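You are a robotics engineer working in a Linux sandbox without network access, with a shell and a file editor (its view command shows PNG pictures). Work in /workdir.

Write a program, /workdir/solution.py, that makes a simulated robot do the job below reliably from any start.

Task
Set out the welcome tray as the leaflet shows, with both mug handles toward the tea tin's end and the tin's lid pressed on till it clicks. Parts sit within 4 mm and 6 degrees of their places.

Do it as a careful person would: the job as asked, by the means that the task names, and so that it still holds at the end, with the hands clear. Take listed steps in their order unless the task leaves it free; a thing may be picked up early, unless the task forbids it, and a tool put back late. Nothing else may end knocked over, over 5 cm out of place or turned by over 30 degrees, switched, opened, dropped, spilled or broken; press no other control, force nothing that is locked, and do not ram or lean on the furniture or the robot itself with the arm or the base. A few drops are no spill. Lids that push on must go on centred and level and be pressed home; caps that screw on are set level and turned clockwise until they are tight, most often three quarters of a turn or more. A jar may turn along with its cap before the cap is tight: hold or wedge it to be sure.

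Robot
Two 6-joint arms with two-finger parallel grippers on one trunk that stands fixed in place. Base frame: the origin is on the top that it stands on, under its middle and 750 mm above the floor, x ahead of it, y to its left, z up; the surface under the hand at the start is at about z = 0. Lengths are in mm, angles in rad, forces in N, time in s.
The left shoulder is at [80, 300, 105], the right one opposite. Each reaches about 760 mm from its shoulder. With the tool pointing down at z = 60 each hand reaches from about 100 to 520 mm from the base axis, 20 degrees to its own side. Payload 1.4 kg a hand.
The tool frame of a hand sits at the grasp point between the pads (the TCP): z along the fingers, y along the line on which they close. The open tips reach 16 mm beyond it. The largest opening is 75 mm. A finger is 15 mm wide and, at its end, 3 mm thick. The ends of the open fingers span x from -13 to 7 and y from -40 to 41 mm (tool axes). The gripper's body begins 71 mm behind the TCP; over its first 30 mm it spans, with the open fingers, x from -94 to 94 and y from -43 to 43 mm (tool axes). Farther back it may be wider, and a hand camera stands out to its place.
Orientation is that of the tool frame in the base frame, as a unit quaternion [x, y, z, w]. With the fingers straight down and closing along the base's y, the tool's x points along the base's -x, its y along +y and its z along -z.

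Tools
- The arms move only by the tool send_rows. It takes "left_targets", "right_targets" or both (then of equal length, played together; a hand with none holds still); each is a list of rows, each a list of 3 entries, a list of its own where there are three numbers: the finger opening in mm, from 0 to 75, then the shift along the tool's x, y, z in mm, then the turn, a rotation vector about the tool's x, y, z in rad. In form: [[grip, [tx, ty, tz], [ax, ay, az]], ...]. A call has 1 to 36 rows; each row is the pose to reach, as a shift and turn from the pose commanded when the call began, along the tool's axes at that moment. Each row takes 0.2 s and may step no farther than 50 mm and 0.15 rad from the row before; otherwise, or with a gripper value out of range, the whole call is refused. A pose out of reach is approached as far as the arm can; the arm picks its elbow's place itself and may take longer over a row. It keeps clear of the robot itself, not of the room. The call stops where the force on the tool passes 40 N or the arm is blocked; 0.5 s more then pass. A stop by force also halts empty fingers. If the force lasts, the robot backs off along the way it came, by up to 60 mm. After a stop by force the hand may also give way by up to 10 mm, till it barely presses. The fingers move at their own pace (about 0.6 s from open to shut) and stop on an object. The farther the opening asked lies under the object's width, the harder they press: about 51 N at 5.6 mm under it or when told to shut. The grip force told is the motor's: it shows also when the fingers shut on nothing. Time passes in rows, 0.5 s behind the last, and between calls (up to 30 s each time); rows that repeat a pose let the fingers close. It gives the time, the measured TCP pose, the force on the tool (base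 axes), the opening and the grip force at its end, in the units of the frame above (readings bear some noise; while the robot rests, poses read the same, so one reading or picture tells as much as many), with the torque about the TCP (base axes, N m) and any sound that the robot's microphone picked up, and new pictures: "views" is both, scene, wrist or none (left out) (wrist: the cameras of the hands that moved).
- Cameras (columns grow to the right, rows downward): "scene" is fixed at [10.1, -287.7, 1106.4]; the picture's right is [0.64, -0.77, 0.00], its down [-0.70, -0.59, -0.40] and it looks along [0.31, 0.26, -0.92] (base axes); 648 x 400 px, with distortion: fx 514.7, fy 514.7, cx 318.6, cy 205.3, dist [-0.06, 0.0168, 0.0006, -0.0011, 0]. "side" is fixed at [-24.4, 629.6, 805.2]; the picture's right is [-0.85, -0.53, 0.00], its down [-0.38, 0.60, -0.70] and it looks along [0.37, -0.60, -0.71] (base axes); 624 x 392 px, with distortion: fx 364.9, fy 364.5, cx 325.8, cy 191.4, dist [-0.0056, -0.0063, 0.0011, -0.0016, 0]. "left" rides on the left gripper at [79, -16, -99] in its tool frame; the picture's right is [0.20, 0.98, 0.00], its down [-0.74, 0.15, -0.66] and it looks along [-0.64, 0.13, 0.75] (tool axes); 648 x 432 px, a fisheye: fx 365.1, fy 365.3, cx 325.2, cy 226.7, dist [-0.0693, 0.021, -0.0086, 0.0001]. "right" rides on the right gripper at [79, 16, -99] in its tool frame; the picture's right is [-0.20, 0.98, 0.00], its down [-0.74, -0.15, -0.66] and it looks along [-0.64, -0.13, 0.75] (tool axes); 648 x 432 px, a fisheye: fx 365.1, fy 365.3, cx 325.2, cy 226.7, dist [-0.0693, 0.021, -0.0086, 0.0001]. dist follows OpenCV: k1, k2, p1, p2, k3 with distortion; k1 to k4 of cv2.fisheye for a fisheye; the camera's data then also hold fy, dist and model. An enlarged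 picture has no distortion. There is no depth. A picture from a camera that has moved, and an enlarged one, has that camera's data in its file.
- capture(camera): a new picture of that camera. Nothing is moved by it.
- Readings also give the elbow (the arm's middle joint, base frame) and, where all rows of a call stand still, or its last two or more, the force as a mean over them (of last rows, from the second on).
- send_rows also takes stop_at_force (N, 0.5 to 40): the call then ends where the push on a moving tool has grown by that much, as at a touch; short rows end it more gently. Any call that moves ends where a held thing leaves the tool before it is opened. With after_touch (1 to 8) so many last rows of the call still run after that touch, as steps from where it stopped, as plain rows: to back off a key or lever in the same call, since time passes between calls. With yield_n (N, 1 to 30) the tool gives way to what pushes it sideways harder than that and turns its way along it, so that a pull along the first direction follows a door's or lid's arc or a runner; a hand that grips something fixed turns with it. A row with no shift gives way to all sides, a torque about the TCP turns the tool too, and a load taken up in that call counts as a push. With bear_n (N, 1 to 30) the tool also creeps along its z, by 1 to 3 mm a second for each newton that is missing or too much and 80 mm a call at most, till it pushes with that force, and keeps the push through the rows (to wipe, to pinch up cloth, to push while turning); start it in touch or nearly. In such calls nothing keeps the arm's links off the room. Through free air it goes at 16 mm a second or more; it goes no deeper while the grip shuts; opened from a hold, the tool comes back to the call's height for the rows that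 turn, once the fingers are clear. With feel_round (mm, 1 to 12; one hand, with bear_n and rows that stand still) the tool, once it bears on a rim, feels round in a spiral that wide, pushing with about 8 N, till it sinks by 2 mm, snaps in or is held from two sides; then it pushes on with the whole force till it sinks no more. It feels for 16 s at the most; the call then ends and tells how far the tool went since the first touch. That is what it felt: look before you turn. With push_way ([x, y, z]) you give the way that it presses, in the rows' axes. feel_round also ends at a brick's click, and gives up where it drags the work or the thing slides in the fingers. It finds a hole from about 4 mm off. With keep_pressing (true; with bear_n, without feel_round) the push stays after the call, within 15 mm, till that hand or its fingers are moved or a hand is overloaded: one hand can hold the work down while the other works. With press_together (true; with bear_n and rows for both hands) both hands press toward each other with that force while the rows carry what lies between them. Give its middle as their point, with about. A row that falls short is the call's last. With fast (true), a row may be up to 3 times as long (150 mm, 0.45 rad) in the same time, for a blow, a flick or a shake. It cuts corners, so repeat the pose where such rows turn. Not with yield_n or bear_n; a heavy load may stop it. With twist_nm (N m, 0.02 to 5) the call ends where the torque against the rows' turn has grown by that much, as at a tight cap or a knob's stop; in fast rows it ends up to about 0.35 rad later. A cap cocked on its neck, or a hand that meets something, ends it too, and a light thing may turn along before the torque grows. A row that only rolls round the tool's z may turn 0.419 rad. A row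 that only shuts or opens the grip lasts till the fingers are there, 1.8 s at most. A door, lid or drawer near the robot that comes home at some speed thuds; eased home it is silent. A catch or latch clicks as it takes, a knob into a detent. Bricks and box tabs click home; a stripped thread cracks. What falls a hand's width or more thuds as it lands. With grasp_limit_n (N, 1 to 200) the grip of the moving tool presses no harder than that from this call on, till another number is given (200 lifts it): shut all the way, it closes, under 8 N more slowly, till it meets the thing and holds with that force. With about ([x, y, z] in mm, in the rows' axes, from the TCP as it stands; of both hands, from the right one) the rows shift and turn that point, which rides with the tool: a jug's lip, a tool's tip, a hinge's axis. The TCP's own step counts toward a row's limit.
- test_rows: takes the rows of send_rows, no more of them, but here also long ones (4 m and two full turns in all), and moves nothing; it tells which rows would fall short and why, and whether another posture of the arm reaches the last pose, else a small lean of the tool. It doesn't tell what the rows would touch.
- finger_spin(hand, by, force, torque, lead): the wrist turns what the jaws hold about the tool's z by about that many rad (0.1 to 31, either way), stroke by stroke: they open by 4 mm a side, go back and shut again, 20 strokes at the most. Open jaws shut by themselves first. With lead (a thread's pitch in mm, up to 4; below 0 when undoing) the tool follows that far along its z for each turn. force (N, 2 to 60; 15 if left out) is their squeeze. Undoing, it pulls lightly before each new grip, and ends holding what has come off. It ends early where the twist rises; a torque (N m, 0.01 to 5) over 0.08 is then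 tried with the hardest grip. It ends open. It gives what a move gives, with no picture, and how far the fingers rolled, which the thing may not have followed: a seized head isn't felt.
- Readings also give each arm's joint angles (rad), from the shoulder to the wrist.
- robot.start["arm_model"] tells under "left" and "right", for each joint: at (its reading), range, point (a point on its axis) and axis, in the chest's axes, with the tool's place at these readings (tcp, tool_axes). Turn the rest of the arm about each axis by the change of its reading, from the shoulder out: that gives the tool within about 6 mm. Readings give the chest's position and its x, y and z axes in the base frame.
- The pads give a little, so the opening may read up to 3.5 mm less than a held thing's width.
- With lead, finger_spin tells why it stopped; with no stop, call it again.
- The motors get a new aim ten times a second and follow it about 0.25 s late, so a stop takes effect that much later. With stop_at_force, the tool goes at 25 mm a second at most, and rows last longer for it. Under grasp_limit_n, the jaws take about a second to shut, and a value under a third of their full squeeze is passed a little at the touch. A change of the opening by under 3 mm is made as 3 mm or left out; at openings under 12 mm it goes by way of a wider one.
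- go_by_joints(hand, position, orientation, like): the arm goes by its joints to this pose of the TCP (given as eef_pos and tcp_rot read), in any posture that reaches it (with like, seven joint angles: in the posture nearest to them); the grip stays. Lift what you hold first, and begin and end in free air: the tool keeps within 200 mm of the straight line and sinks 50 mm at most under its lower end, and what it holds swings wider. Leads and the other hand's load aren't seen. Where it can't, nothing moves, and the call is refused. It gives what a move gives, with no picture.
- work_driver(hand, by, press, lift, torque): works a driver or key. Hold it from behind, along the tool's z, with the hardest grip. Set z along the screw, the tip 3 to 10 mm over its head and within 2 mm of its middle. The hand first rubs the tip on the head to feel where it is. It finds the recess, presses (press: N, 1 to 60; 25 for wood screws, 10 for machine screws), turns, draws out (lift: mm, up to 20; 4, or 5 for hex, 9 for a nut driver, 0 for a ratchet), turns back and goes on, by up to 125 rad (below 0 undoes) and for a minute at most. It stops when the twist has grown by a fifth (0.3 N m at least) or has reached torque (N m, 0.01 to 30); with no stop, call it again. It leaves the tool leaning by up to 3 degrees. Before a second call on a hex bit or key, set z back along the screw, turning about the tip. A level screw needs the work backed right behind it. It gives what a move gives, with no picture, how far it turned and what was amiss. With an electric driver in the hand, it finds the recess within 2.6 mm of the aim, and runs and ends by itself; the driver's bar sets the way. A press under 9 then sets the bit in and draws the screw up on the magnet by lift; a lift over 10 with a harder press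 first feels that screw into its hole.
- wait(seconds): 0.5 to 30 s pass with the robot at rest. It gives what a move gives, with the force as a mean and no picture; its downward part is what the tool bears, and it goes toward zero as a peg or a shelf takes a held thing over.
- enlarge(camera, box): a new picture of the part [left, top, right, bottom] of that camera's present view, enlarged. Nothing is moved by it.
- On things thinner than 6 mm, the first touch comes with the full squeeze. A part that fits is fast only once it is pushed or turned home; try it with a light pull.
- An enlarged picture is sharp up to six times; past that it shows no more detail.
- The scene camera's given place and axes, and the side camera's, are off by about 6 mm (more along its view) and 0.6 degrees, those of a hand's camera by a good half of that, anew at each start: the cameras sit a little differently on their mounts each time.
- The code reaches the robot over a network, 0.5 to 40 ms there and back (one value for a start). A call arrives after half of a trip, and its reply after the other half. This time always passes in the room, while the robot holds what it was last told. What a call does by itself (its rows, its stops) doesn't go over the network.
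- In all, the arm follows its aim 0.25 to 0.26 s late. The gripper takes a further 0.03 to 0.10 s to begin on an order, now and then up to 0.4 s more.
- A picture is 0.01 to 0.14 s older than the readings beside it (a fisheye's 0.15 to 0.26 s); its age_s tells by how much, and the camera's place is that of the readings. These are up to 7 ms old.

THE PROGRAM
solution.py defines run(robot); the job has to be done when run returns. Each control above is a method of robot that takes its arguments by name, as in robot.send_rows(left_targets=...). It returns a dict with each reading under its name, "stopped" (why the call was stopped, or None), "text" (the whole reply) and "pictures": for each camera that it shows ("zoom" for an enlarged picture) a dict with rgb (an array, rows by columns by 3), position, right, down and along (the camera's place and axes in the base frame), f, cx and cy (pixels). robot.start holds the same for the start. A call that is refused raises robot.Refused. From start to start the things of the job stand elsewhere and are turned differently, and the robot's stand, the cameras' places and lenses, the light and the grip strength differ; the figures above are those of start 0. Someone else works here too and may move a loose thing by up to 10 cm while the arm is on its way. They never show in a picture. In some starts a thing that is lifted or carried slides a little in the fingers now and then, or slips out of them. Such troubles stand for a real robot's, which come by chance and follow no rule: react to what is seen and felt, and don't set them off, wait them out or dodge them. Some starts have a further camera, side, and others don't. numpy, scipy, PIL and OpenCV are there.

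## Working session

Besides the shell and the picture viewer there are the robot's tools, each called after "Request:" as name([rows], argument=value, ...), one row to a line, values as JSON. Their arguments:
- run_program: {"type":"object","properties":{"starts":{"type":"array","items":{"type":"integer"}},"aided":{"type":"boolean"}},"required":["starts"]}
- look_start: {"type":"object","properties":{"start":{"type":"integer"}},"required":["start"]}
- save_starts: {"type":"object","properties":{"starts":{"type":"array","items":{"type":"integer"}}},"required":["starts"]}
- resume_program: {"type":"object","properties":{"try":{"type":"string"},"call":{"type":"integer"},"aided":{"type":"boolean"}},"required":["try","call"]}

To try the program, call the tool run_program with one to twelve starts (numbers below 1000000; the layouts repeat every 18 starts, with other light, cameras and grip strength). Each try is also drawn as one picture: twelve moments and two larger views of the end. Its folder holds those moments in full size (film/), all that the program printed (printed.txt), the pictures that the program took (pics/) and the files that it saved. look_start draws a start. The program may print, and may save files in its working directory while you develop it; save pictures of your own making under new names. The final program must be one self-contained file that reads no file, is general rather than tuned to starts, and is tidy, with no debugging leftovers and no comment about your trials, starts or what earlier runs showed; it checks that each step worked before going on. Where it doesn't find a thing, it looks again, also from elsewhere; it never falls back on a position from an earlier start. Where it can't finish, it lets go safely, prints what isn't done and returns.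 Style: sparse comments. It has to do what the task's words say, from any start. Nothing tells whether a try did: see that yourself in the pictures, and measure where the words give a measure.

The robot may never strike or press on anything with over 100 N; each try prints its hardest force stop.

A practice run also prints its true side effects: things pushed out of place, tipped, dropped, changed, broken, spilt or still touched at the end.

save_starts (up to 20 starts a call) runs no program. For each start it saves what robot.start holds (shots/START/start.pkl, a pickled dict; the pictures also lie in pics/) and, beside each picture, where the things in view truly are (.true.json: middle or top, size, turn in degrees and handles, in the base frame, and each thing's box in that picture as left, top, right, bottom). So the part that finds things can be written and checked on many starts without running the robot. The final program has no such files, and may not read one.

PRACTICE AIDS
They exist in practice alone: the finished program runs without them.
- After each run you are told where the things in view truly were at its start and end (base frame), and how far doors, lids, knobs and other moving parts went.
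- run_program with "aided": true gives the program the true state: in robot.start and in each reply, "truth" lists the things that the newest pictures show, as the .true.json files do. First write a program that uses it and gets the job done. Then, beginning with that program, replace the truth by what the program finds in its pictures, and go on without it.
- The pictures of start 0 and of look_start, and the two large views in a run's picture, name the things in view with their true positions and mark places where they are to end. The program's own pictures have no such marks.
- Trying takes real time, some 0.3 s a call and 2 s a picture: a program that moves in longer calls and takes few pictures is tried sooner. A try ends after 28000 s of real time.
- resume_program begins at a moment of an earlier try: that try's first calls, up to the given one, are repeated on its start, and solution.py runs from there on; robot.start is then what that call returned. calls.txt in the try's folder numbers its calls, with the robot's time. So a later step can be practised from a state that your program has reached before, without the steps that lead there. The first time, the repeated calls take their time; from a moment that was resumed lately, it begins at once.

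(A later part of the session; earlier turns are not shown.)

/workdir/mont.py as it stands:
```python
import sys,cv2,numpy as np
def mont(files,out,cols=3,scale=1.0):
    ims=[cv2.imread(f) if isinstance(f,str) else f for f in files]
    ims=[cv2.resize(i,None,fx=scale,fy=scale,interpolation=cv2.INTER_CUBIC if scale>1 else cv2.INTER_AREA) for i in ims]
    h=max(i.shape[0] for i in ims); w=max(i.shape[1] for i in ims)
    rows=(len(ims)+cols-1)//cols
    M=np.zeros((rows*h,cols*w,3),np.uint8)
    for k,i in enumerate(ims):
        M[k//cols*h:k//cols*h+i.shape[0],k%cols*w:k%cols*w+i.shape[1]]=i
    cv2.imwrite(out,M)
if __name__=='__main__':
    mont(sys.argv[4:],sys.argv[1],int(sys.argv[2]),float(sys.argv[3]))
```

Request:
run_program(starts=[6,24])

```text
start 6: the program ran to its end; ended at 226 s after 175 calls; force stops 0; side effects: none; picture: runs/005_start6/film.png
truly, at the start (base frame, mm): welcome tray middle [324.0, 11.0, 11.0], turned -97.0 degrees; infuser mug middle [263.0, 281.0, 51.0], turned -165.0 degrees; tea infuser middle [377.0, 285.0, 43.0], turned 90.0 degrees; infuser lid middle [314.0, -410.0, 24.0], turned -131.0 degrees; mineral water bottle middle [449.0, -234.0, 90.0], turned 10.0 degrees; infuser mug middle [264.0, 392.0, 51.0], turned 150.0 degrees; tea infuser middle [377.0, 385.0, 43.0], turned 90.0 degrees; infuser lid middle [458.0, 335.0, 24.0], turned 90.0 degrees; mineral water bottle middle [418.0, -395.0, 90.0], turned -120.0 degrees; tea tin middle [365.0, -258.0, 43.0], turned 54.0 degrees; tin lid middle [275.0, -227.0, 16.0], turned 171.0 degrees; mug board middle [355.0, 335.0, 4.0], turned -90.0 degrees; bottle board middle [355.0, -325.0, 4.0], turned -90.0 degrees; duster middle [637.0, 385.0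, 19.0], its own corners [[595.0, 387.0, 2.0], [580.0, 319.0, 18.0], [577.0, 316.0, 20.0], [668.0, 484.0, 2.0]], 25% lying open; hand brush middle [490.0, -730.0, 69.0], turned 160.0 degrees; tray leaflet middle [625.0, -31.0, 133.0], turned -92.0 degrees
truly, at the end (base frame, mm): welcome tray middle [324.0, 11.0, 11.0], turned -97.0 degrees; infuser mug middle [263.0, 281.0, 51.0], turned -165.0 degrees; tea infuser middle [377.0, 285.0, 43.0], turned 90.0 degrees; infuser lid middle [314.0, -410.0, 24.0], turned -131.0 degrees; mineral water bottle middle [449.0, -234.0, 90.0], turned 10.0 degrees; infuser mug middle [264.0, 392.0, 51.0], turned 150.0 degrees; tea infuser middle [377.0, 385.0, 43.0], turned 90.0 degrees; infuser lid middle [458.0, 335.0, 24.0], turned 90.0 degrees; mineral water bottle middle [418.0, -395.0, 90.0], turned -120.0 degrees; tea tin middle [365.0, -258.0, 43.0], turned 54.0 degrees; tin lid middle [275.0, -227.0, 16.0], turned 171.0 degrees; mug board middle [355.0, 335.0, 4.0], turned -90.0 degrees; bottle board middle [355.0, -325.0, 4.0], turned -90.0 degrees; duster middle [619.0, -359.0, 19.0], its own corners [[696.0, -340.0, 2.0], [603.0, -383.0, 2.0], [544.0, -468.0, 2.0], [678.0, -307.0, 5.0]], 29% lying open; duster middle [637.0, 385.0, 19.0], its own corners [[595.0, 387.0, 2.0], [580.0, 319.0, 18.0], [577.0, 316.0, 20.0], [668.0, 484.0, 2.0]], 25% lying open
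0.9  0.2 -0.5] [-0.4 -0.4 -0.1] dq [ 1.1  0.6 -4.  -0.8  7.2 -2.7] [1.1, 1.7, 1.2] None
right 202.8 [246.   29.3  89.8] err [ 0.9  0.3 -1.1] [-0.4 -0.3 -0. ] dq [ 0.9  3.1 -3.  -0.3  7.  -4.7] [1.7, 1.1, -0.2] None
right 203.5 [246.   28.3  89.8] err [ 0.6  0.  -2.4] [-0.6 -0.  -0.1] dq [ 0.7  5.6 -1.9  0.1  6.8 -5.8] [0.1, 1.7, -0.1] None
right 204.2 [246.   27.3  89.8] err [-0.1 -0.1 -2.3] [-0.6 -0.  -0.1] dq [ 1.5  5.1 -0.8 -0.5  6.6 -3.9] [1.1, 1.1, 0.1] None
right 204.9 [246.   27.3  90.8] err [-0.3 -0.1 -3.3] [-0.6 -0.  -0.1] dq [ 2.5  5.7  2.2 -3.2  6.6 -3.9] [0.8, 0.7, -0.1] None
right 205.7 [246.   27.3  91.8] err [-0.4 -0.2 -3.9] [-0.6 -0.  -0.1] dq [ 2.5  4.4  5.2 -6.8  6.6 -3.9] [0.4, 0.6, -0.2] None
right 206.4 [246.   27.3  92.8] err [-0.2 -0.5 -3. ] [-0.5 -0.  -0.1] dq [ 1.5  2.   7.2 -4.5  6.6 -3.9] [3.1, 3.3, -0.3] None
right 207.1 [246.   27.3  93.8] err [-0.4 -0.6 -4. ] [-0.5 -0.   0. ] dq [ 1.5  2.6 10.3 -8.1  6.6 -3.9] [0.3, 0.9, -1.1] None
right 207.8 [246.   27.3  92.8] err [-0.3 -0.5 -2.4] [-0.5 -0.   0. ] dq [ 1.5  2.   3.2 -3.5  6.6 -3.9] [-0.3, 0.0, -0.2] None
right 208.5 [246.   27.3  91.8] err [-0.5 -0.2 -1.7] [-0.5 -0.   0. ] dq [ 2.5  2.4  0.2  0.2  6.6 -3.9] [-1.6, -1.5, 0.1] None
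right 209.2 [246.   27.3  90.8] err [-0.1 -0.1 -1.4] [-0.5 -0.1 -0.1] dq [ 1.5  1.7  1.2  0.8  6.6 -3.9] [1.1, 1.7, 1.8] None
right 209.9 [246.   27.3  89.8] err [-0.4 -0.6 -1.3] [-0.5 -0.  -0.1] dq [ 1.5  0.1  1.2  0.5  6.6 -3.9] [-0.1, 0.5, 0.2] None
right 210.7 [246.   27.3  88.8] err [-0.8 -1.3 -1.6] [-0.6 -0.  -0.1] dq [ 1.5 -0.6  5.2 -0.9  6.6 -3.9] [-1.6, -0.6, -1.0] None
right 211.4 [246.   27.3  87.8] err [-0.7 -1.2 -0.7] [-0.5 -0.   0. ] dq [ 1.5 -1.3  2.3  2.7  6.6 -3.9] [0.9, -0.1, 0.2] None
right 214.9 [ 250. -100.  250.] err [-0.3 -0.5 -0.2] [-0.1  0.3 -0.3] dq [-1.9  1.8 -3.1  6.6 -2.7 -4.5] [1.4, 1.0, 2.8] None
right 217.8 [ 290. -300.  240.] err [ 0.5 -1.5  1.8] [ 0.2 -0.2 -0.2] dq [-9.   2.2 -6.   1.2 -4.8  3. ] [-0.2, 0.8, -0.2] None
right 219.5 [ 290. -300.  240.] err [ 0.4 -1.6  1.7] [ 0.1 -0.2 -0.2] dq [-9.   1.2 -6.   1.2 -4.8  3. ] [0.9, 0.4, 1.2] None
right 221.7 [ 290. -300.  240.] err [-0.4 -0.9  1.1] [ 0.  -0.2 -0.1] dq [-7.  -0.8 -3.   1.2 -3.8  2. ] [0.0, 0.4, 0.5] None
right 223.6 [ 290. -300.  240.] err [-0.9 -1.3  0.6] [ 0.1 -0.1 -0.2] dq [-9.  -2.8 -1.   1.2 -3.8  2. ] [1.2, 0.3, 0.9] None
right 225.5 [ 290. -300.  240.] err [-0.9 -1.2  0.6] [ 0.1 -0.1 -0.2] dq [-7.  -2.8 -1.   1.2 -3.8  2. ] [-0.7, 0.0, 0.0] None

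start 24: the program ran to its end; ended at 229 s after 175 calls; force stops 0; side effects: none; picture: runs/005_start24/film.png
truly, at the start (base frame, mm): welcome tray middle [324.0, 11.0, 11.0], turned -97.0 degrees; infuser mug middle [263.0, 281.0, 51.0], turned -165.0 degrees; tea infuser middle [377.0, 285.0, 43.0], turned 90.0 degrees; infuser lid middle [314.0, -410.0, 24.0], turned -131.0 degrees; mineral water bottle middle [449.0, -234.0, 90.0], turned 10.0 degrees; infuser mug middle [264.0, 392.0, 51.0], turned 150.0 degrees; tea infuser middle [377.0, 385.0, 43.0], turned 90.0 degrees; infuser lid middle [458.0, 335.0, 24.0], turned 90.0 degrees; mineral water bottle middle [418.0, -395.0, 90.0], turned -120.0 degrees; tea tin middle [365.0, -258.0, 43.0], turned 54.0 degrees; tin lid middle [275.0, -227.0, 16.0], turned 171.0 degrees; mug board middle [355.0, 335.0, 4.0], turned -90.0 degrees; bottle board middle [355.0, -325.0, 4.0], turned -90.0 degrees; duster middle [637.0, 385.0, 19.0], its own corners [[595.0, 387.0, 2.0], [580.0, 319.0, 18.0], [577.0, 316.0, 20.0], [668.0, 484.0, 2.0]], 25% lying open; hand brush middle [490.0, -730.0, 69.0], turned 160.0 degrees; tray leaflet middle [625.0, -31.0, 133.0], turned -92.0 degrees
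truly, at the end (base frame, mm): welcome tray middle [324.0, 11.0, 11.0], turned -97.0 degrees; infuser mug middle [263.0, 281.0, 51.0], turned -165.0 degrees; tea infuser middle [377.0, 285.0, 43.0], turned 90.0 degrees; infuser lid middle [314.0, -410.0, 24.0], turned -131.0 degrees; mineral water bottle middle [449.0, -234.0, 90.0], turned 10.0 degrees; infuser mug middle [264.0, 392.0, 51.0], turned 150.0 degrees; tea infuser middle [377.0, 385.0, 43.0], turned 90.0 degrees; infuser lid middle [458.0, 335.0, 24.0], turned 90.0 degrees; mineral water bottle middle [418.0, -395.0, 90.0], turned -120.0 degrees; tea tin middle [365.0, -258.0, 43.0], turned 54.0 degrees; tin lid middle [275.0, -227.0, 16.0], turned 171.0 degrees; mug board middle [355.0, 335.0, 4.0], turned -90.0 degrees; bottle board middle [355.0, -325.0, 4.0], turned -90.0 degrees; duster middle [619.0, -359.0, 19.0], its own corners [[696.0, -340.0, 2.0], [603.0, -383.0, 2.0], [544.0, -468.0, 2.0], [678.0, -307.0, 5.0]], 29% lying open; duster middle [637.0, 385.0, 19.0], its own corners [[595.0, 387.0, 2.0], [580.0, 319.0, 18.0], [577.0, 316.0, 20.0], [668.0, 484.0, 2.0]], 25% lying open
 89.8] err [ 1.4 -0.6 -1. ] [-0.3 -0.4  0.2] dq [-0.9  4.6 -6.   3.2  7.2  4.3] [1.1, 0.5, -0.5] None
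right 206.2 [246.   29.3  89.8] err [ 0.5 -0.8 -2.1] [-0.5 -0.   0.1] dq [-1.1  5.1 -3.   3.7  7.   2.3] [1.2, 1.3, 0.9] None
right 206.9 [246.   28.3  89.8] err [ 0.  -0.7 -2.1] [-0.5 -0.   0.1] dq [ 0.7  4.6 -1.9  2.1  6.8  0.2] [0.6, 1.8, -0.6] None
right 207.7 [246.   27.3  89.8] err [ 0.3 -0.1 -2.2] [-0.5 -0.   0.1] dq [ 1.5  8.1 -5.8  4.5  6.6  1.1] [1.0, 1.5, 0.3] None
right 208.4 [246.   27.3  90.8] err [ 0.2 -0.1 -3.1] [-0.5 -0.   0.1] dq [ 2.5  7.7 -2.8  0.8  6.6  1.1] [0.3, 0.7, -0.1] None
right 209.2 [246.   27.3  91.8] err [-0.2 -0.3 -3.7] [-0.5 -0.   0.1] dq [ 2.5  8.4  0.2 -0.8  6.6  1.1] [0.8, 0.3, -0.6] None
right 209.9 [246.   27.3  92.8] err [-0.2 -0.2 -4.7] [-0.5 -0.   0.1] dq [ 2.5  9.   3.2 -4.5  6.6  1.1] [1.2, 0.3, -0.4] None
right 210.6 [246.   27.3  93.8] err [-0.7 -0.7 -4.6] [-0.5  0.1  0.2] dq [ 1.5  7.6  6.3 -5.1  6.6  1.1] [0.2, 0.4, -0.6] None
right 211.4 [246.   27.3  92.8] err [-0.7 -0.7 -3.6] [-0.5  0.1  0.2] dq [ 1.5  7.   3.2 -1.5  6.6  1.1] [0.0, -0.1, 0.2] None
right 212.1 [246.   27.3  91.8] err [-0.5 -0.6 -2.7] [-0.5  0.1  0.2] dq [1.5 6.4 0.2 2.2 6.6 1.1] [0.3, 0.1, -0.3] None
right 212.8 [246.   27.3  90.8] err [-0.3 -0.5 -1.9] [-0.5 -0.   0.1] dq [ 1.5  5.7 -2.8  3.8  6.6  1.1] [0.5, 0.3, 0.6] None
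right 213.6 [246.   27.3  89.8] err [-0.2 -0.5 -1.5] [-0.4 -0.   0.1] dq [ 1.5  5.1 -3.8  4.5  6.6  1.1] [1.0, 0.6, -0.5] None
right 214.3 [246.   27.3  88.8] err [-0.5 -0.5 -1.5] [-0.4 -0.   0.1] dq [ 2.5  4.4 -3.8  4.1  6.6 -0.9] [1.9, 1.9, 1.5] None
right 215.1 [246.   27.3  87.8] err [-0.4 -0.8 -0.4] [-0.5 -0.   0.1] dq [ 1.5  3.7 -6.7  7.7  6.6  1.1] [-0.1, -0.3, 0.2] None
right 218.6 [ 250. -100.  250.] err [-0.1  0.2 -0.3] [ 0.2  0.4 -0.4] dq [-1.9  3.8 -2.1  2.6 -4.7 -7.5] [1.7, -0.3, 0.2] None
right 221.5 [ 290. -300.  240.] err [1.2 0.6 1.6] [ 0.  -0.5  0. ] dq [ 2.  -0.8 -5.  -3.8  0.2 -2. ] [0.6, 1.8, 0.8] None
right 223.3 [ 290. -300.  240.] err [1.2 0.5 1.6] [ 0.  -0.4  0. ] dq [ 2.  -0.8 -5.  -3.8  0.2 -2. ] [1.3, 1.6, -0.2] None
right 225.2 [ 290. -300.  240.] err [-0.7  0.   0.6] [ 0.  -0.1 -0.1] dq [ 0.  -0.8 -3.   3.2  0.2 -2. ] [0.1, 1.1, -0.1] None
right 227.2 [ 290. -300.  240.] err [-0.7  0.2  0.6] [ 0.  -0.1  0. ] dq [ 2.  -0.8 -3.   3.2  0.2 -2. ] [-0.2, 0.0, -0.1] None
right 229.2 [ 290. -300.  240.] err [-0.7  0.3  0.6] [ 0.  -0.1  0. ] dq [ 2.  -0.8 -3.   3.2  0.2 -2. ] [0.5, 0.4, -0.6] None
```

```bash
cd /workdir; ls -d runs/*; grep -A31 'small steps' runs/*start24/printed.txt | head -32 | cut -c1-150; head -30 runs/*start24/printed.txt
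```

```text
runs/002_start17
runs/004_start6
runs/005_start24
runs/005_start6
small steps
left 89.7 [257.2 131.1 191.9] err [-1.7 -0.5 -1.6] [ 0.1  0.1 -0.1] dq [-6.  -3.8  8.8 -2.9 -1.5  3.9] [-0.4, 0.0, -0.6] None
left 90.4 [258.2 131.1 191.9] err [-1.  -0.3 -0.3] [-0.  -0.3  0. ] dq [-4.1 -7.   7.  -3.2 -1.8  5. ] [-2.0, -0.3, -1.5] None
left 91.2 [259.2 131.1 191.9] err [-1.7 -0.6 -0.7] [ 0.  -0.2  0. ] dq [-6.1 -7.2  8.2 -3.5 -2.2  7. ] [-0.1, -0.8, -1.1] None
left 91.9 [260.2 131.1 191.9] err [-1.7 -0.  -0.7] [ 0.  -0.1  0. ] dq [-5.2 -6.4 10.5 -3.8 -2.5  5.1] [-4.1, 1.3, -3.7] None
left 92.7 [259.2 131.1 191.9] err [-0.7 -0.2 -0.5] [ 0.  -0.2  0. ] dq [-3.1 -5.2  7.2 -3.5 -2.2  3. ] [-1.7, 0.9, -1.3] None
left 93.4 [258.2 131.1 191.9] err [ 0.2 -0.4 -0.4] [ 0.  -0.2  0. ] dq [-1.1 -2.   4.  -3.2 -1.8  1. ] [-0.6, -0.2, 0.2] None
left 94.1 [257.2 131.1 191.9] err [ 0.9 -0.6 -0.5] [-0.  -0.2 -0.1] dq [-0.   1.2  0.8 -2.9 -1.5  0.9] [0.7, -0.1, 0.7] None
left 94.9 [256.2 131.1 191.9] err [ 0.9  0.2 -0.8] [ 0.  -0.1 -0.1] dq [ 0.1  2.4  0.6 -2.6 -1.2 -1.1] [1.8, -1.0, 0.9] None
left 95.6 [255.2 131.1 191.9] err [ 1.8 -0.  -0.8] [ 0.  -0.1 -0.1] dq [ 2.2  5.6 -2.5 -2.4 -0.8 -3.2] [0.7, -0.6, 0.7] None
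left 96.3 [254.2 131.1 191.9] err [ 1.7 -0.3 -0. ] [-0.  -0.2 -0.1] dq [ 2.3  1.8 -1.7 -2.1 -0.5 -3.3] [1.1, -0.2, 0.5] None
left 97.1 [254.2 132.1 191.9] err [ 1.5 -0.3  0.2] [ 0.  -0.2  0. ] dq [ 1.3  3.8 -3.7 -1.6 -1.  -0.3] [1.1, -1.2, 1.5] None
left 97.8 [254.2 133.1 191.9] err [ 1.3 -0.8 -0.1] [ 0.  -0.1  0. ] dq [ 0.3  4.9 -2.7 -2.  -1.5  0.7] [1.1, -1.3, 0.4] None
left 98.5 [254.2 134.1 191.9] err [ 0.7 -0.8 -0.2] [ 0.  -0.1  0. ] dq [-2.8  2.9 -2.7 -2.4 -2.   3.7] [0.9, -0.2, 1.1] None
left 99.3 [254.2 135.1 191.9] err [ 0.3 -1.3 -0.5] [ 0.  -0.1  0. ] dq [-4.8  1.9 -1.7 -2.9 -2.4  4.7] [-0.2, -0.5, 1.0] None
left 100.0 [254.2 134.1 191.9] err [ 0.3 -0.3 -0.5] [ 0.  -0.1  0. ] dq [-1.8 -0.1  2.3 -2.4 -2.   1.7] [0.6, -0.5, 0.8] None
left 100.8 [254.2 133.1 191.9] err [-0.1  0.2 -0.6] [ 0.1  0.  -0.1] dq [-1.7 -2.1  2.3 -2.  -1.5  0.7] [-0.5, -0.8, -0.7] None
left 101.5 [254.2 132.1 191.9] err [-0.7  0.9 -0.3] [ 0.1  0.  -0.1] dq [-0.7 -3.2  4.3 -1.6 -1.  -0.3] [-0.6, 0.1, 0.0] None
left 102.2 [254.2 131.1 191.9] err [-0.7  1.9 -0.3] [ 0.1  0.  -0.1] dq [ 2.3 -6.2  6.3 -1.1 -0.5 -3.3] [-0.8, 1.0, -0.7] None
left 103.0 [254.2 130.1 191.9] err [-1.   1.7  0.4] [ 0.  -0.2 -0.1] dq [ 2.3 -7.3  5.3 -0.7 -0.  -5.3] [-1.2, 1.1, -1.0] None
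left 103.7 [254.2 129.1 191.9] err [-1.3  1.9 -0. ] [ 0.  -0.1 -0.1] dq [ 1.2 -9.4  7.4 -0.3  0.5 -4.3] [0.1, 1.2, -1.1] None
left 104.5 [254.2 129.1 192.9] err [-0.5  1.4 -0.1] [-0.1 -0.2 -0.1] dq [ 1.2 -6.4  7.5 -4.4  0.5 -4.3] [-0.5, 0.4, -1.5] None
left 105.2 [254.2 129.1 193.9] err [-0.5  0.9 -0.4] [-0.1 -0.2 -0.1] dq [ 1.2 -7.4  8.6 -4.5  0.5 -4.3] [-1.2, 1.3, -2.0] None
left 105.9 [254.2 129.1 194.9] err [-0.2  0.7 -0.5] [-0.1 -0.2 -0.1] dq [ 1.2 -5.5  8.8 -5.6  0.5 -2.3] [-0.4, 0.4, -1.0] None
left 106.7 [254.2 129.1 195.9] err [ 0.6  1.3 -0.2] [-0.1 -0.1  0. ] dq [ 5.2 -6.6  7.  -3.7  0.5 -4.3] [-1.5, 1.5, -2.0] None
left 107.4 [254.2 129.1 194.9] err [-0.2  0.4  0.5] [-0.1 -0.2 -0.1] dq [ 1.2 -3.5  1.8  0.4  0.5 -2.3] [0.5, 0.5, 0.8] None
left 108.1 [254.2 129.1 193.9] err [0.1 0.5 1.5] [-0.1 -0.2 -0.1] dq [ 1.2 -2.4 -3.4  2.5  0.5 -2.3] [-0.5, -0.6, 0.3] None
left 108.9 [254.2 129.1 192.9] err [0.8 0.3 2.2] [-0.1 -0.3 -0.1] dq [ 1.2 -1.4 -8.5  2.6  0.5 -2.3] [1.0, 0.5, 0.8] None
left 109.6 [254.2 129.1 191.9] err [0.1 0.1 1.1] [-0.1 -0.1 -0.1] dq [-0.8 -0.4 -3.6  1.7  0.5 -2.3] [1.7, 0.5, 0.7] None
left 110.3 [254.2 129.1 190.9] err [ 0.8 -0.3  1.3] [-0.1 -0.2 -0.1] dq [ 1.2  0.6 -4.7  0.8  0.5 -2.3] [0.0, 0.0, 0.5] None
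left 111.1 [254.2 129.1 189.9] err [ 0.4 -0.   0.8] [-0.1 -0.1 -0.1] dq [-0.8  1.6 -4.8  0.9  0.5 -1.3] [0.7, 0.1, 0.2] None
left 113.0 [250. 100. 250.] err [-0.8 -0.7 -1.4] [0.2 0.5 0.1] dq [-1.1  5.8 -0.1  2.6  2.7  5.5] [0.6, -0.7, 0.9] None
left 2.0 [397.6 296.5 225.9] err [ 0.1 -0.4 -1.1] [ 0.2  0.3 -0.1] dq [-1.6  5.2 -1.2  3.4 -4.3 -0.4] [-1.6, 0.5, -1.5] None
left 3.0 [290. 300. 240.] err [0.7 0.3 0.3] [0.1 0.3 0. ] dq [-0.   8.2 -6.   3.2 -2.2  0. ] [1.0, -0.2, 2.1] None
right 5.6 [ 253.9 -479.6  231.1] err [-1.  -0.2 -1.6] [0.2 0.7 0.3] dq [ 0.1  5.4 -0.4  5.4  3.2  7. ] [-2.2, 1.5, -2.8] None
right 6.8 [ 290. -300.  240.] err [0.7 0.7 0.1] [-0.1 -0.1  0.6] dq [ 0.   1.2 -1.   0.2 -6.8  9. ] [1.0, -1.6, 1.0] None
time_s: 6.8
left_eef_pos: [290.3, 299.9, 240.7]
left_tcp_rot: [0.0, 0.956, 0.0, 0.294]
left_contact_force: [1.2, -0.3, 1.4]
left_wrist_torque: [0.01, 0.01, 0.04]
left_width: 75.0
left_grip_force: 0.0
left_joint angles: [0.0, -0.433, 0.0, 1.751, 1.227, 1.571, 0.0]
left_elbow: [-30.9, 300.0, 345.2]
right_eef_pos: [290.7, -299.3, 240.1]
right_tcp_rot: [-0.005, 0.955, 0.001, 0.296]
right_contact_force: [1.0, -1.6, 1.0]
right_wrist_torque: [0.01, 0.03, 0.06]
right_width: 75.0
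right_grip_force: 0.0
right_joint angles: [0.0, -0.436, 0.0, 1.756, 1.222, 1.564, -0.009]
right_elbow: [-31.0, -299.9, 343.9]
chest position: [-0.1, -0.2, 105.0]
chest axes: [[1.0, 0.0, 0.0], [0.0, 1.0, 0.0], [0.0, 0.0, 1.0]]
left 12.0 [391.6  38.4 182. ] err [0.5 4.  0.1] [-0.1 -0.   0.4] dq [  7.5 -11.3  14.9  -6.    1.4   0.8] [-1.6, 1.3, -2.0] None
left 18.1 [178.6  97.3 142.3] err [ 1.1 -1.3  0.3] [-0.2 -0.  -0.2] dq [ 0.2  4.6 -5.9 -0.7  1.6 -2.3] [1.8, -2.9, 1.0] None
left 20.1 [191.7  62.9  97.4] err [-0.9  0.4  0.2] [ 0.  -0.7  0.1] dq [ -3.8 -12.1  10.2  -9.1  -7.4   8.4] [-1.3, 1.0, -0.9] None
left 22.5 [185.7  28.3 134.4] err [ 0.6 -0.5 -0.5] [-0.   0.5 -0.1] dq [ 3.2  8.1 -5.7  3.7  5.8 -4.1] [-0.2, 0.2, 1.2] None
left 25.9 [315.8  -9.9  89.1] err [-0.2 -0.8  0. ] [-0.1  0.   0.2] dq [-1.  -1.1  1.8 -3.9 -0.   4.1] [3.2, -3.4, 1.9] None
left 29.7 [196.   91.9  77.3] err [-1.1  1.2 -1.1] [0.3 0.3 0.6] dq [-1.3  6.7 -3.3  7.9  4.6 10.3] [0.9, -4.5, 0.7] None
left 34.5 [277.6 144.  192.2] err [-0.4  0.2 -2.6] [ 0.6  0.1 -0.3] dq [-4.6  3.4  5.5 -1.7 -5.8 -4.2] [-0.4, -0.4, -1.0] None
```

```bash
cd /workdir; ls runs/005_start6 ; python3 - <<'E'
import pickle,sys
sys.path.insert(0,'.')
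from mont import mont
L=pickle.load(open('runs/005_start6/log.pkl','rb'));M=pickle.load(open('runs/005_start24/log.pkl','rb'))
mont([L[i][2]['rgb'][...,::-1].copy() for i in (1,2,3,5,8,23,24,25,26)]+[M[i][2]['rgb'][...,::-1].copy() for i in (28,31,50)],'v/a.png',3,1)
E
```

```text
calls.txt
film
film.png
log.pkl
pics
printed.txt
solution.py
```

View /workdir/v/a.png

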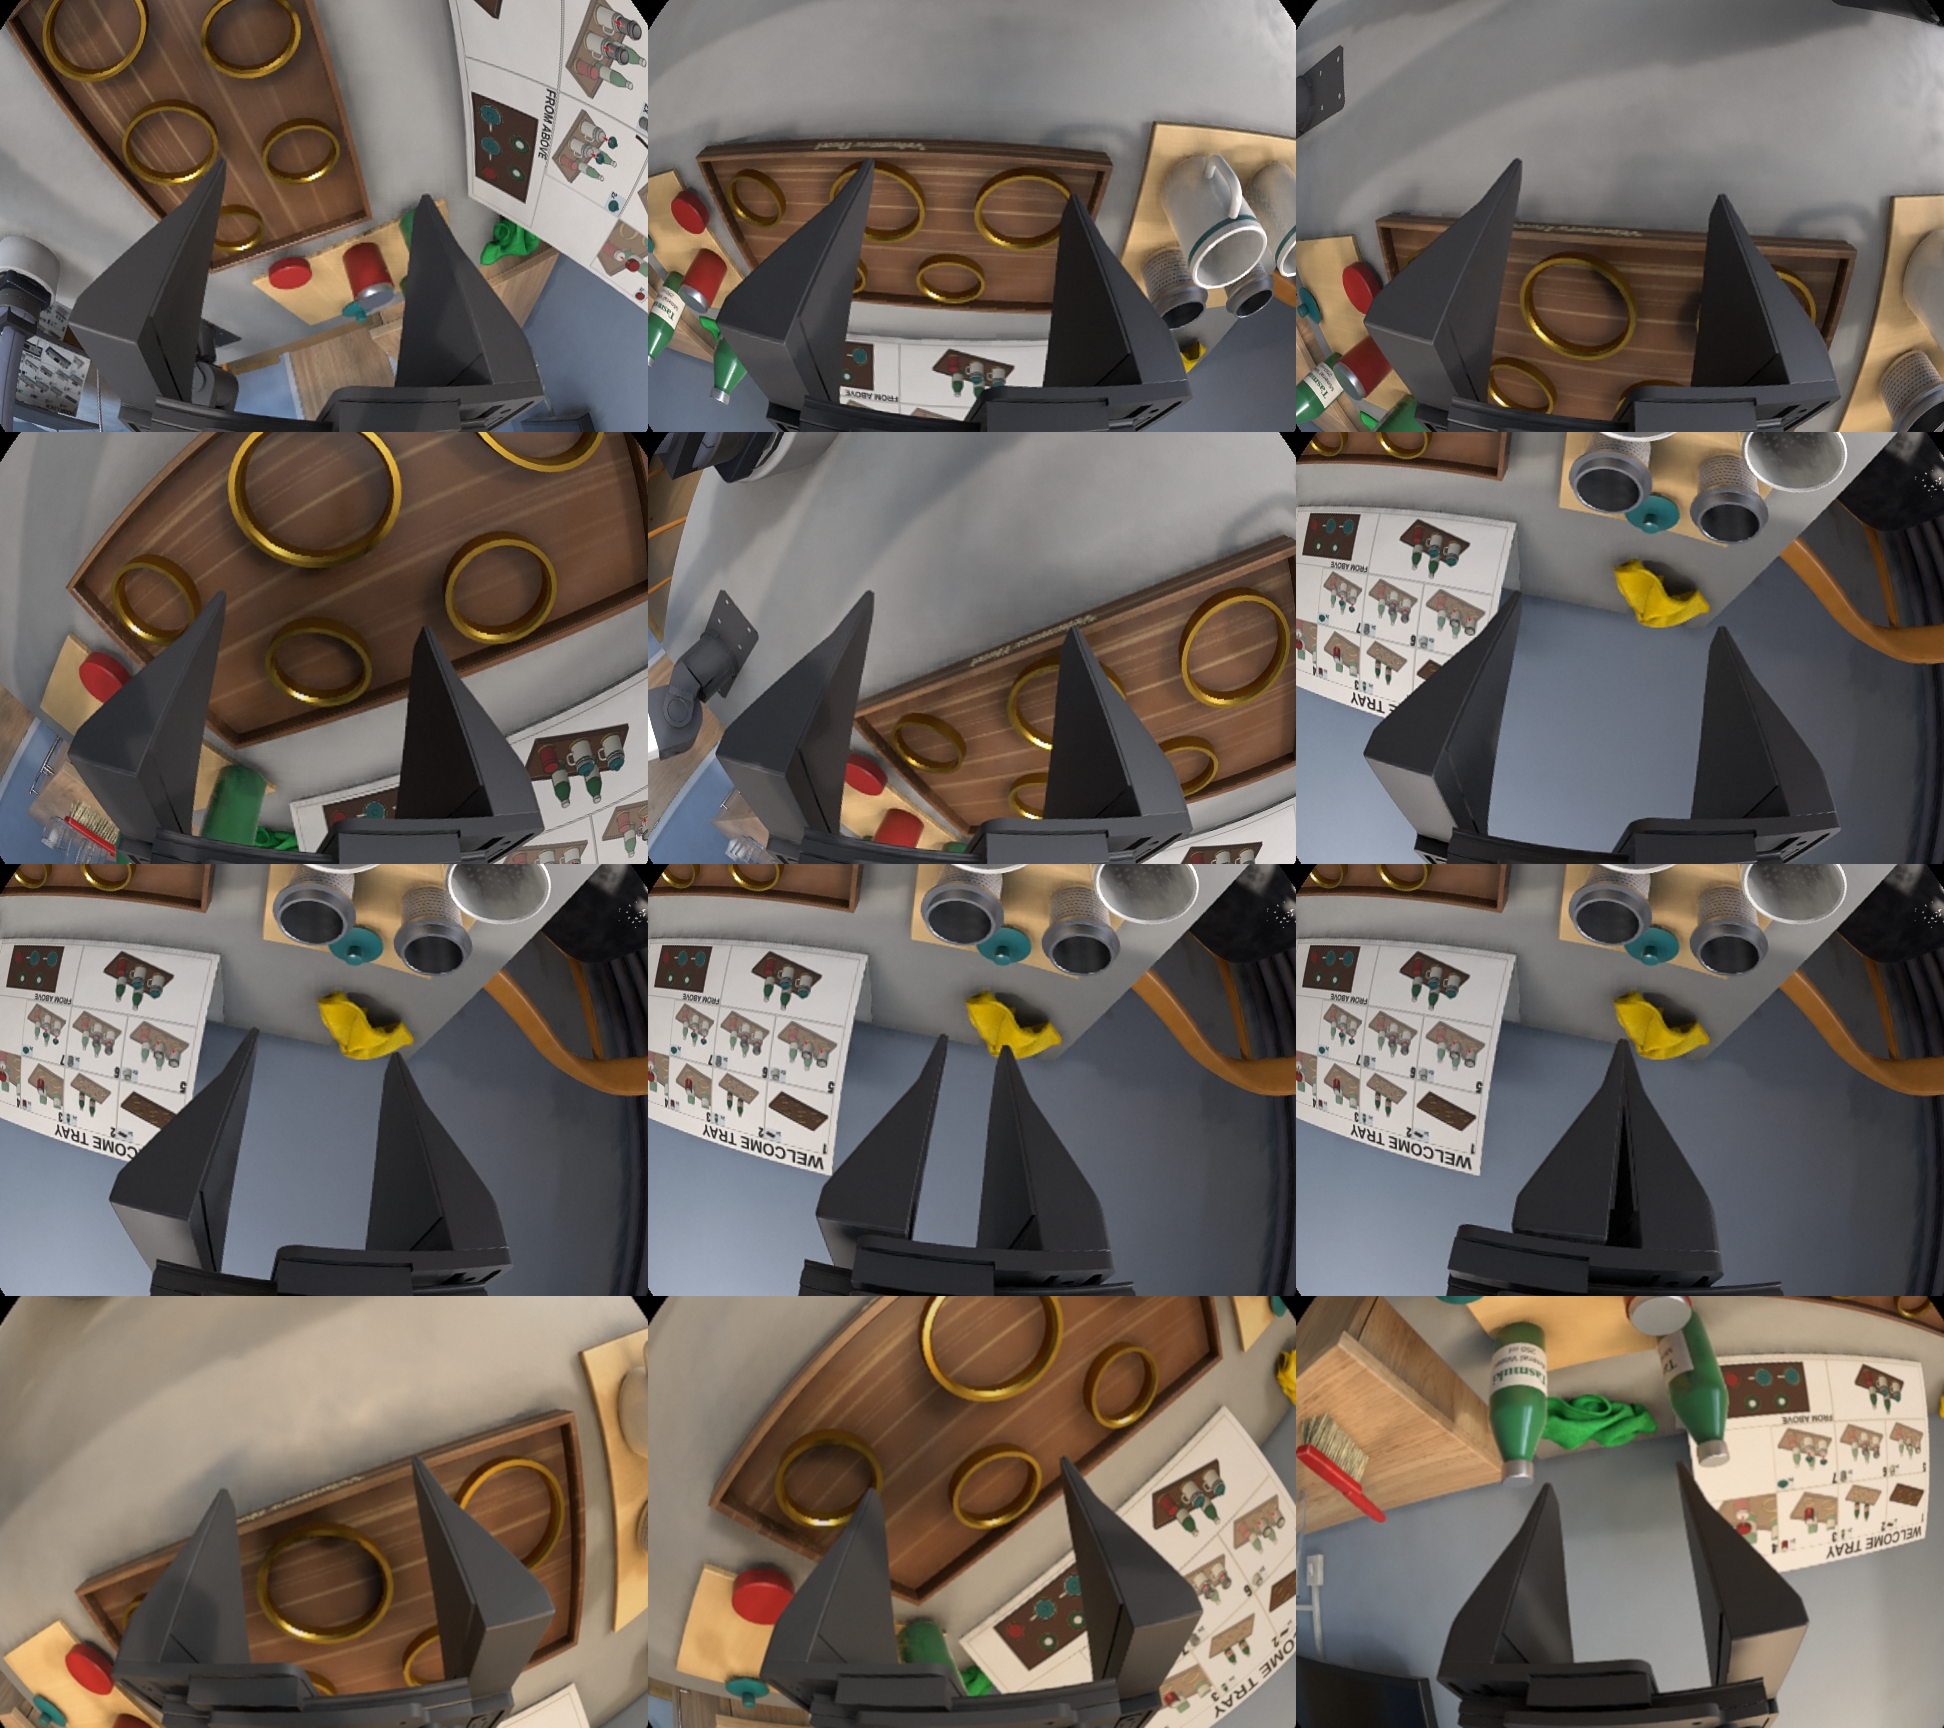

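```bash
cd /workdir; cat > dev/vis0.py <<'E'
import numpy as np, cv2, json, pickle
from kin import *
def unit(v): return v/np.linalg.norm(v,axis=-1,keepdims=True)
def loadpic(f):
    d=json.load(open(f+'.json'));d['rgb']=cv2.imread(f+'.png')[...,::-1].copy();return d
class View:
    def __init__(s,pic):
        s.pic=pic;s.rgb=pic['rgb'];s.p=np.array(pic['position'],float)
        u,_,v=np.linalg.svd(np.column_stack([pic['right'],pic['down'],pic['along']]));s.R=u@v
        s.f=np.array([pic['f'],pic.get('fy',pic['f'])]);s.c=np.array([pic['cx'],pic['cy']]);s.k=pic.get('dist');s.model=pic.get('model')
        lab=cv2.cvtColor(s.rgb.astype(np.float32)/255,cv2.COLOR_RGB2Lab)
        lab=cv2.GaussianBlur(lab,(0,0),0.7)
        s.gx=cv2.Scharr(lab,-1,1,0)/32;s.gy=cv2.Scharr(lab,-1,0,1)/32
    def project(s,X):
        Y=(X-s.p)@s.R
        if s.model=='fisheye':
            r=np.hypot(Y[...,0],Y[...,1])+1e-9;t=np.arctan2(r,Y[...,2]);t2=np.minimum(t*t,1.6);k=s.k
            u=Y[...,:2]*(t*(1+t2*(k[0]+t2*(k[1]+t2*(k[2]+t2*k[3]))))/r)[...,None]
        else:
            u=Y[...,:2]/np.maximum(Y[...,2:],1)
            if s.model:
                k=s.k;x,y=u[...,0],u[...,1];r=np.minimum(x*x+y*y,2);g=1+r*(k[0]+r*(k[1]+r*k[4]))
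                u=np.stack([x*g+2*k[2]*x*y+k[3]*(r+2*x*x),y*g+k[2]*(r+2*y*y)+2*k[3]*x*y],-1)
        return u*s.f+s.c
    def ray(s,u):
        u=np.array(u,float).reshape(-1,1,2);K=np.array([[s.f[0],0,s.c[0]],[0,s.f[1],s.c[1]],[0,0,1]])
        if s.model=='fisheye': n=cv2.fisheye.undistortPoints(u,K,np.array(s.k))
        else: n=cv2.undistortPoints(u,K,np.array(s.k) if s.model else None)
        return unit(np.c_[n[:,0],np.ones(len(u))])@s.R.T
    def onplane(s,u,z):
        d=s.ray(u);return s.p+d*((z-s.p[2])/d[:,2])[:,None]
if __name__=='__main__':
    np.set_printoptions(precision=1,suppress=True,linewidth=200)
    v=View(loadpic('runs/002_start17/pics/006_zoom'))
    P=v.onplane(np.array([[67,51],[829,79],[828,497],[31,465],[80,63],[818,90],[815,485],[44,454]])/1.4,22);print(P)
    c=P[:4].mean(0);print(c,np.linalg.norm(P[0]-P[1]),np.linalg.norm(P[1]-P[2]))
    for a,b in (((241,156),(386,156)),((501,166),(646,166)),((80,351),(258,351)),((345,361),(523,361)),((639,372),(782,372))):
        Q=v.onplane(np.array([a,b])/1.4,18);print(Q.mean(0)-c,np.linalg.norm(Q[0]-Q[1]))
E
PYTHONPATH=dev python3 dev/vis0.py
```

```text
Traceback (most recent call last):
  File "/workdir/dev/vis0.py", line 1, in <module>
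    import numpy as np, cv2, json, pickle
ModuleNotFoundError: No module named 'cv2'
```

```bash
cd /workdir; echo $PYTHONPATH; python3 dev/vis0.py
```

```text
[[ 425.1  231.9   22. ]
 [ 422.5 -127.2   22. ]
 [ 225.1 -126.6   22. ]
 [ 228.4  233.3   22. ]
 [ 419.4  225.3   22. ]
 [ 416.9 -122.    22. ]
 [ 230.4 -120.8   22. ]
 [ 233.5  227.8   22. ]]
[325.3  52.9  22. ] 359.1164621376623 197.40112531252902
[53.2 60.6 -4. ] 67.85888536862346
[ 52.1 -61.1  -4. ] 67.7885192806297
[-41.8 122.1  -4. ] 81.64800937909982
[-42.6   0.5  -4. ] 81.5650264898122
[ -43.8 -126.2   -4. ] 65.45377880099777
```

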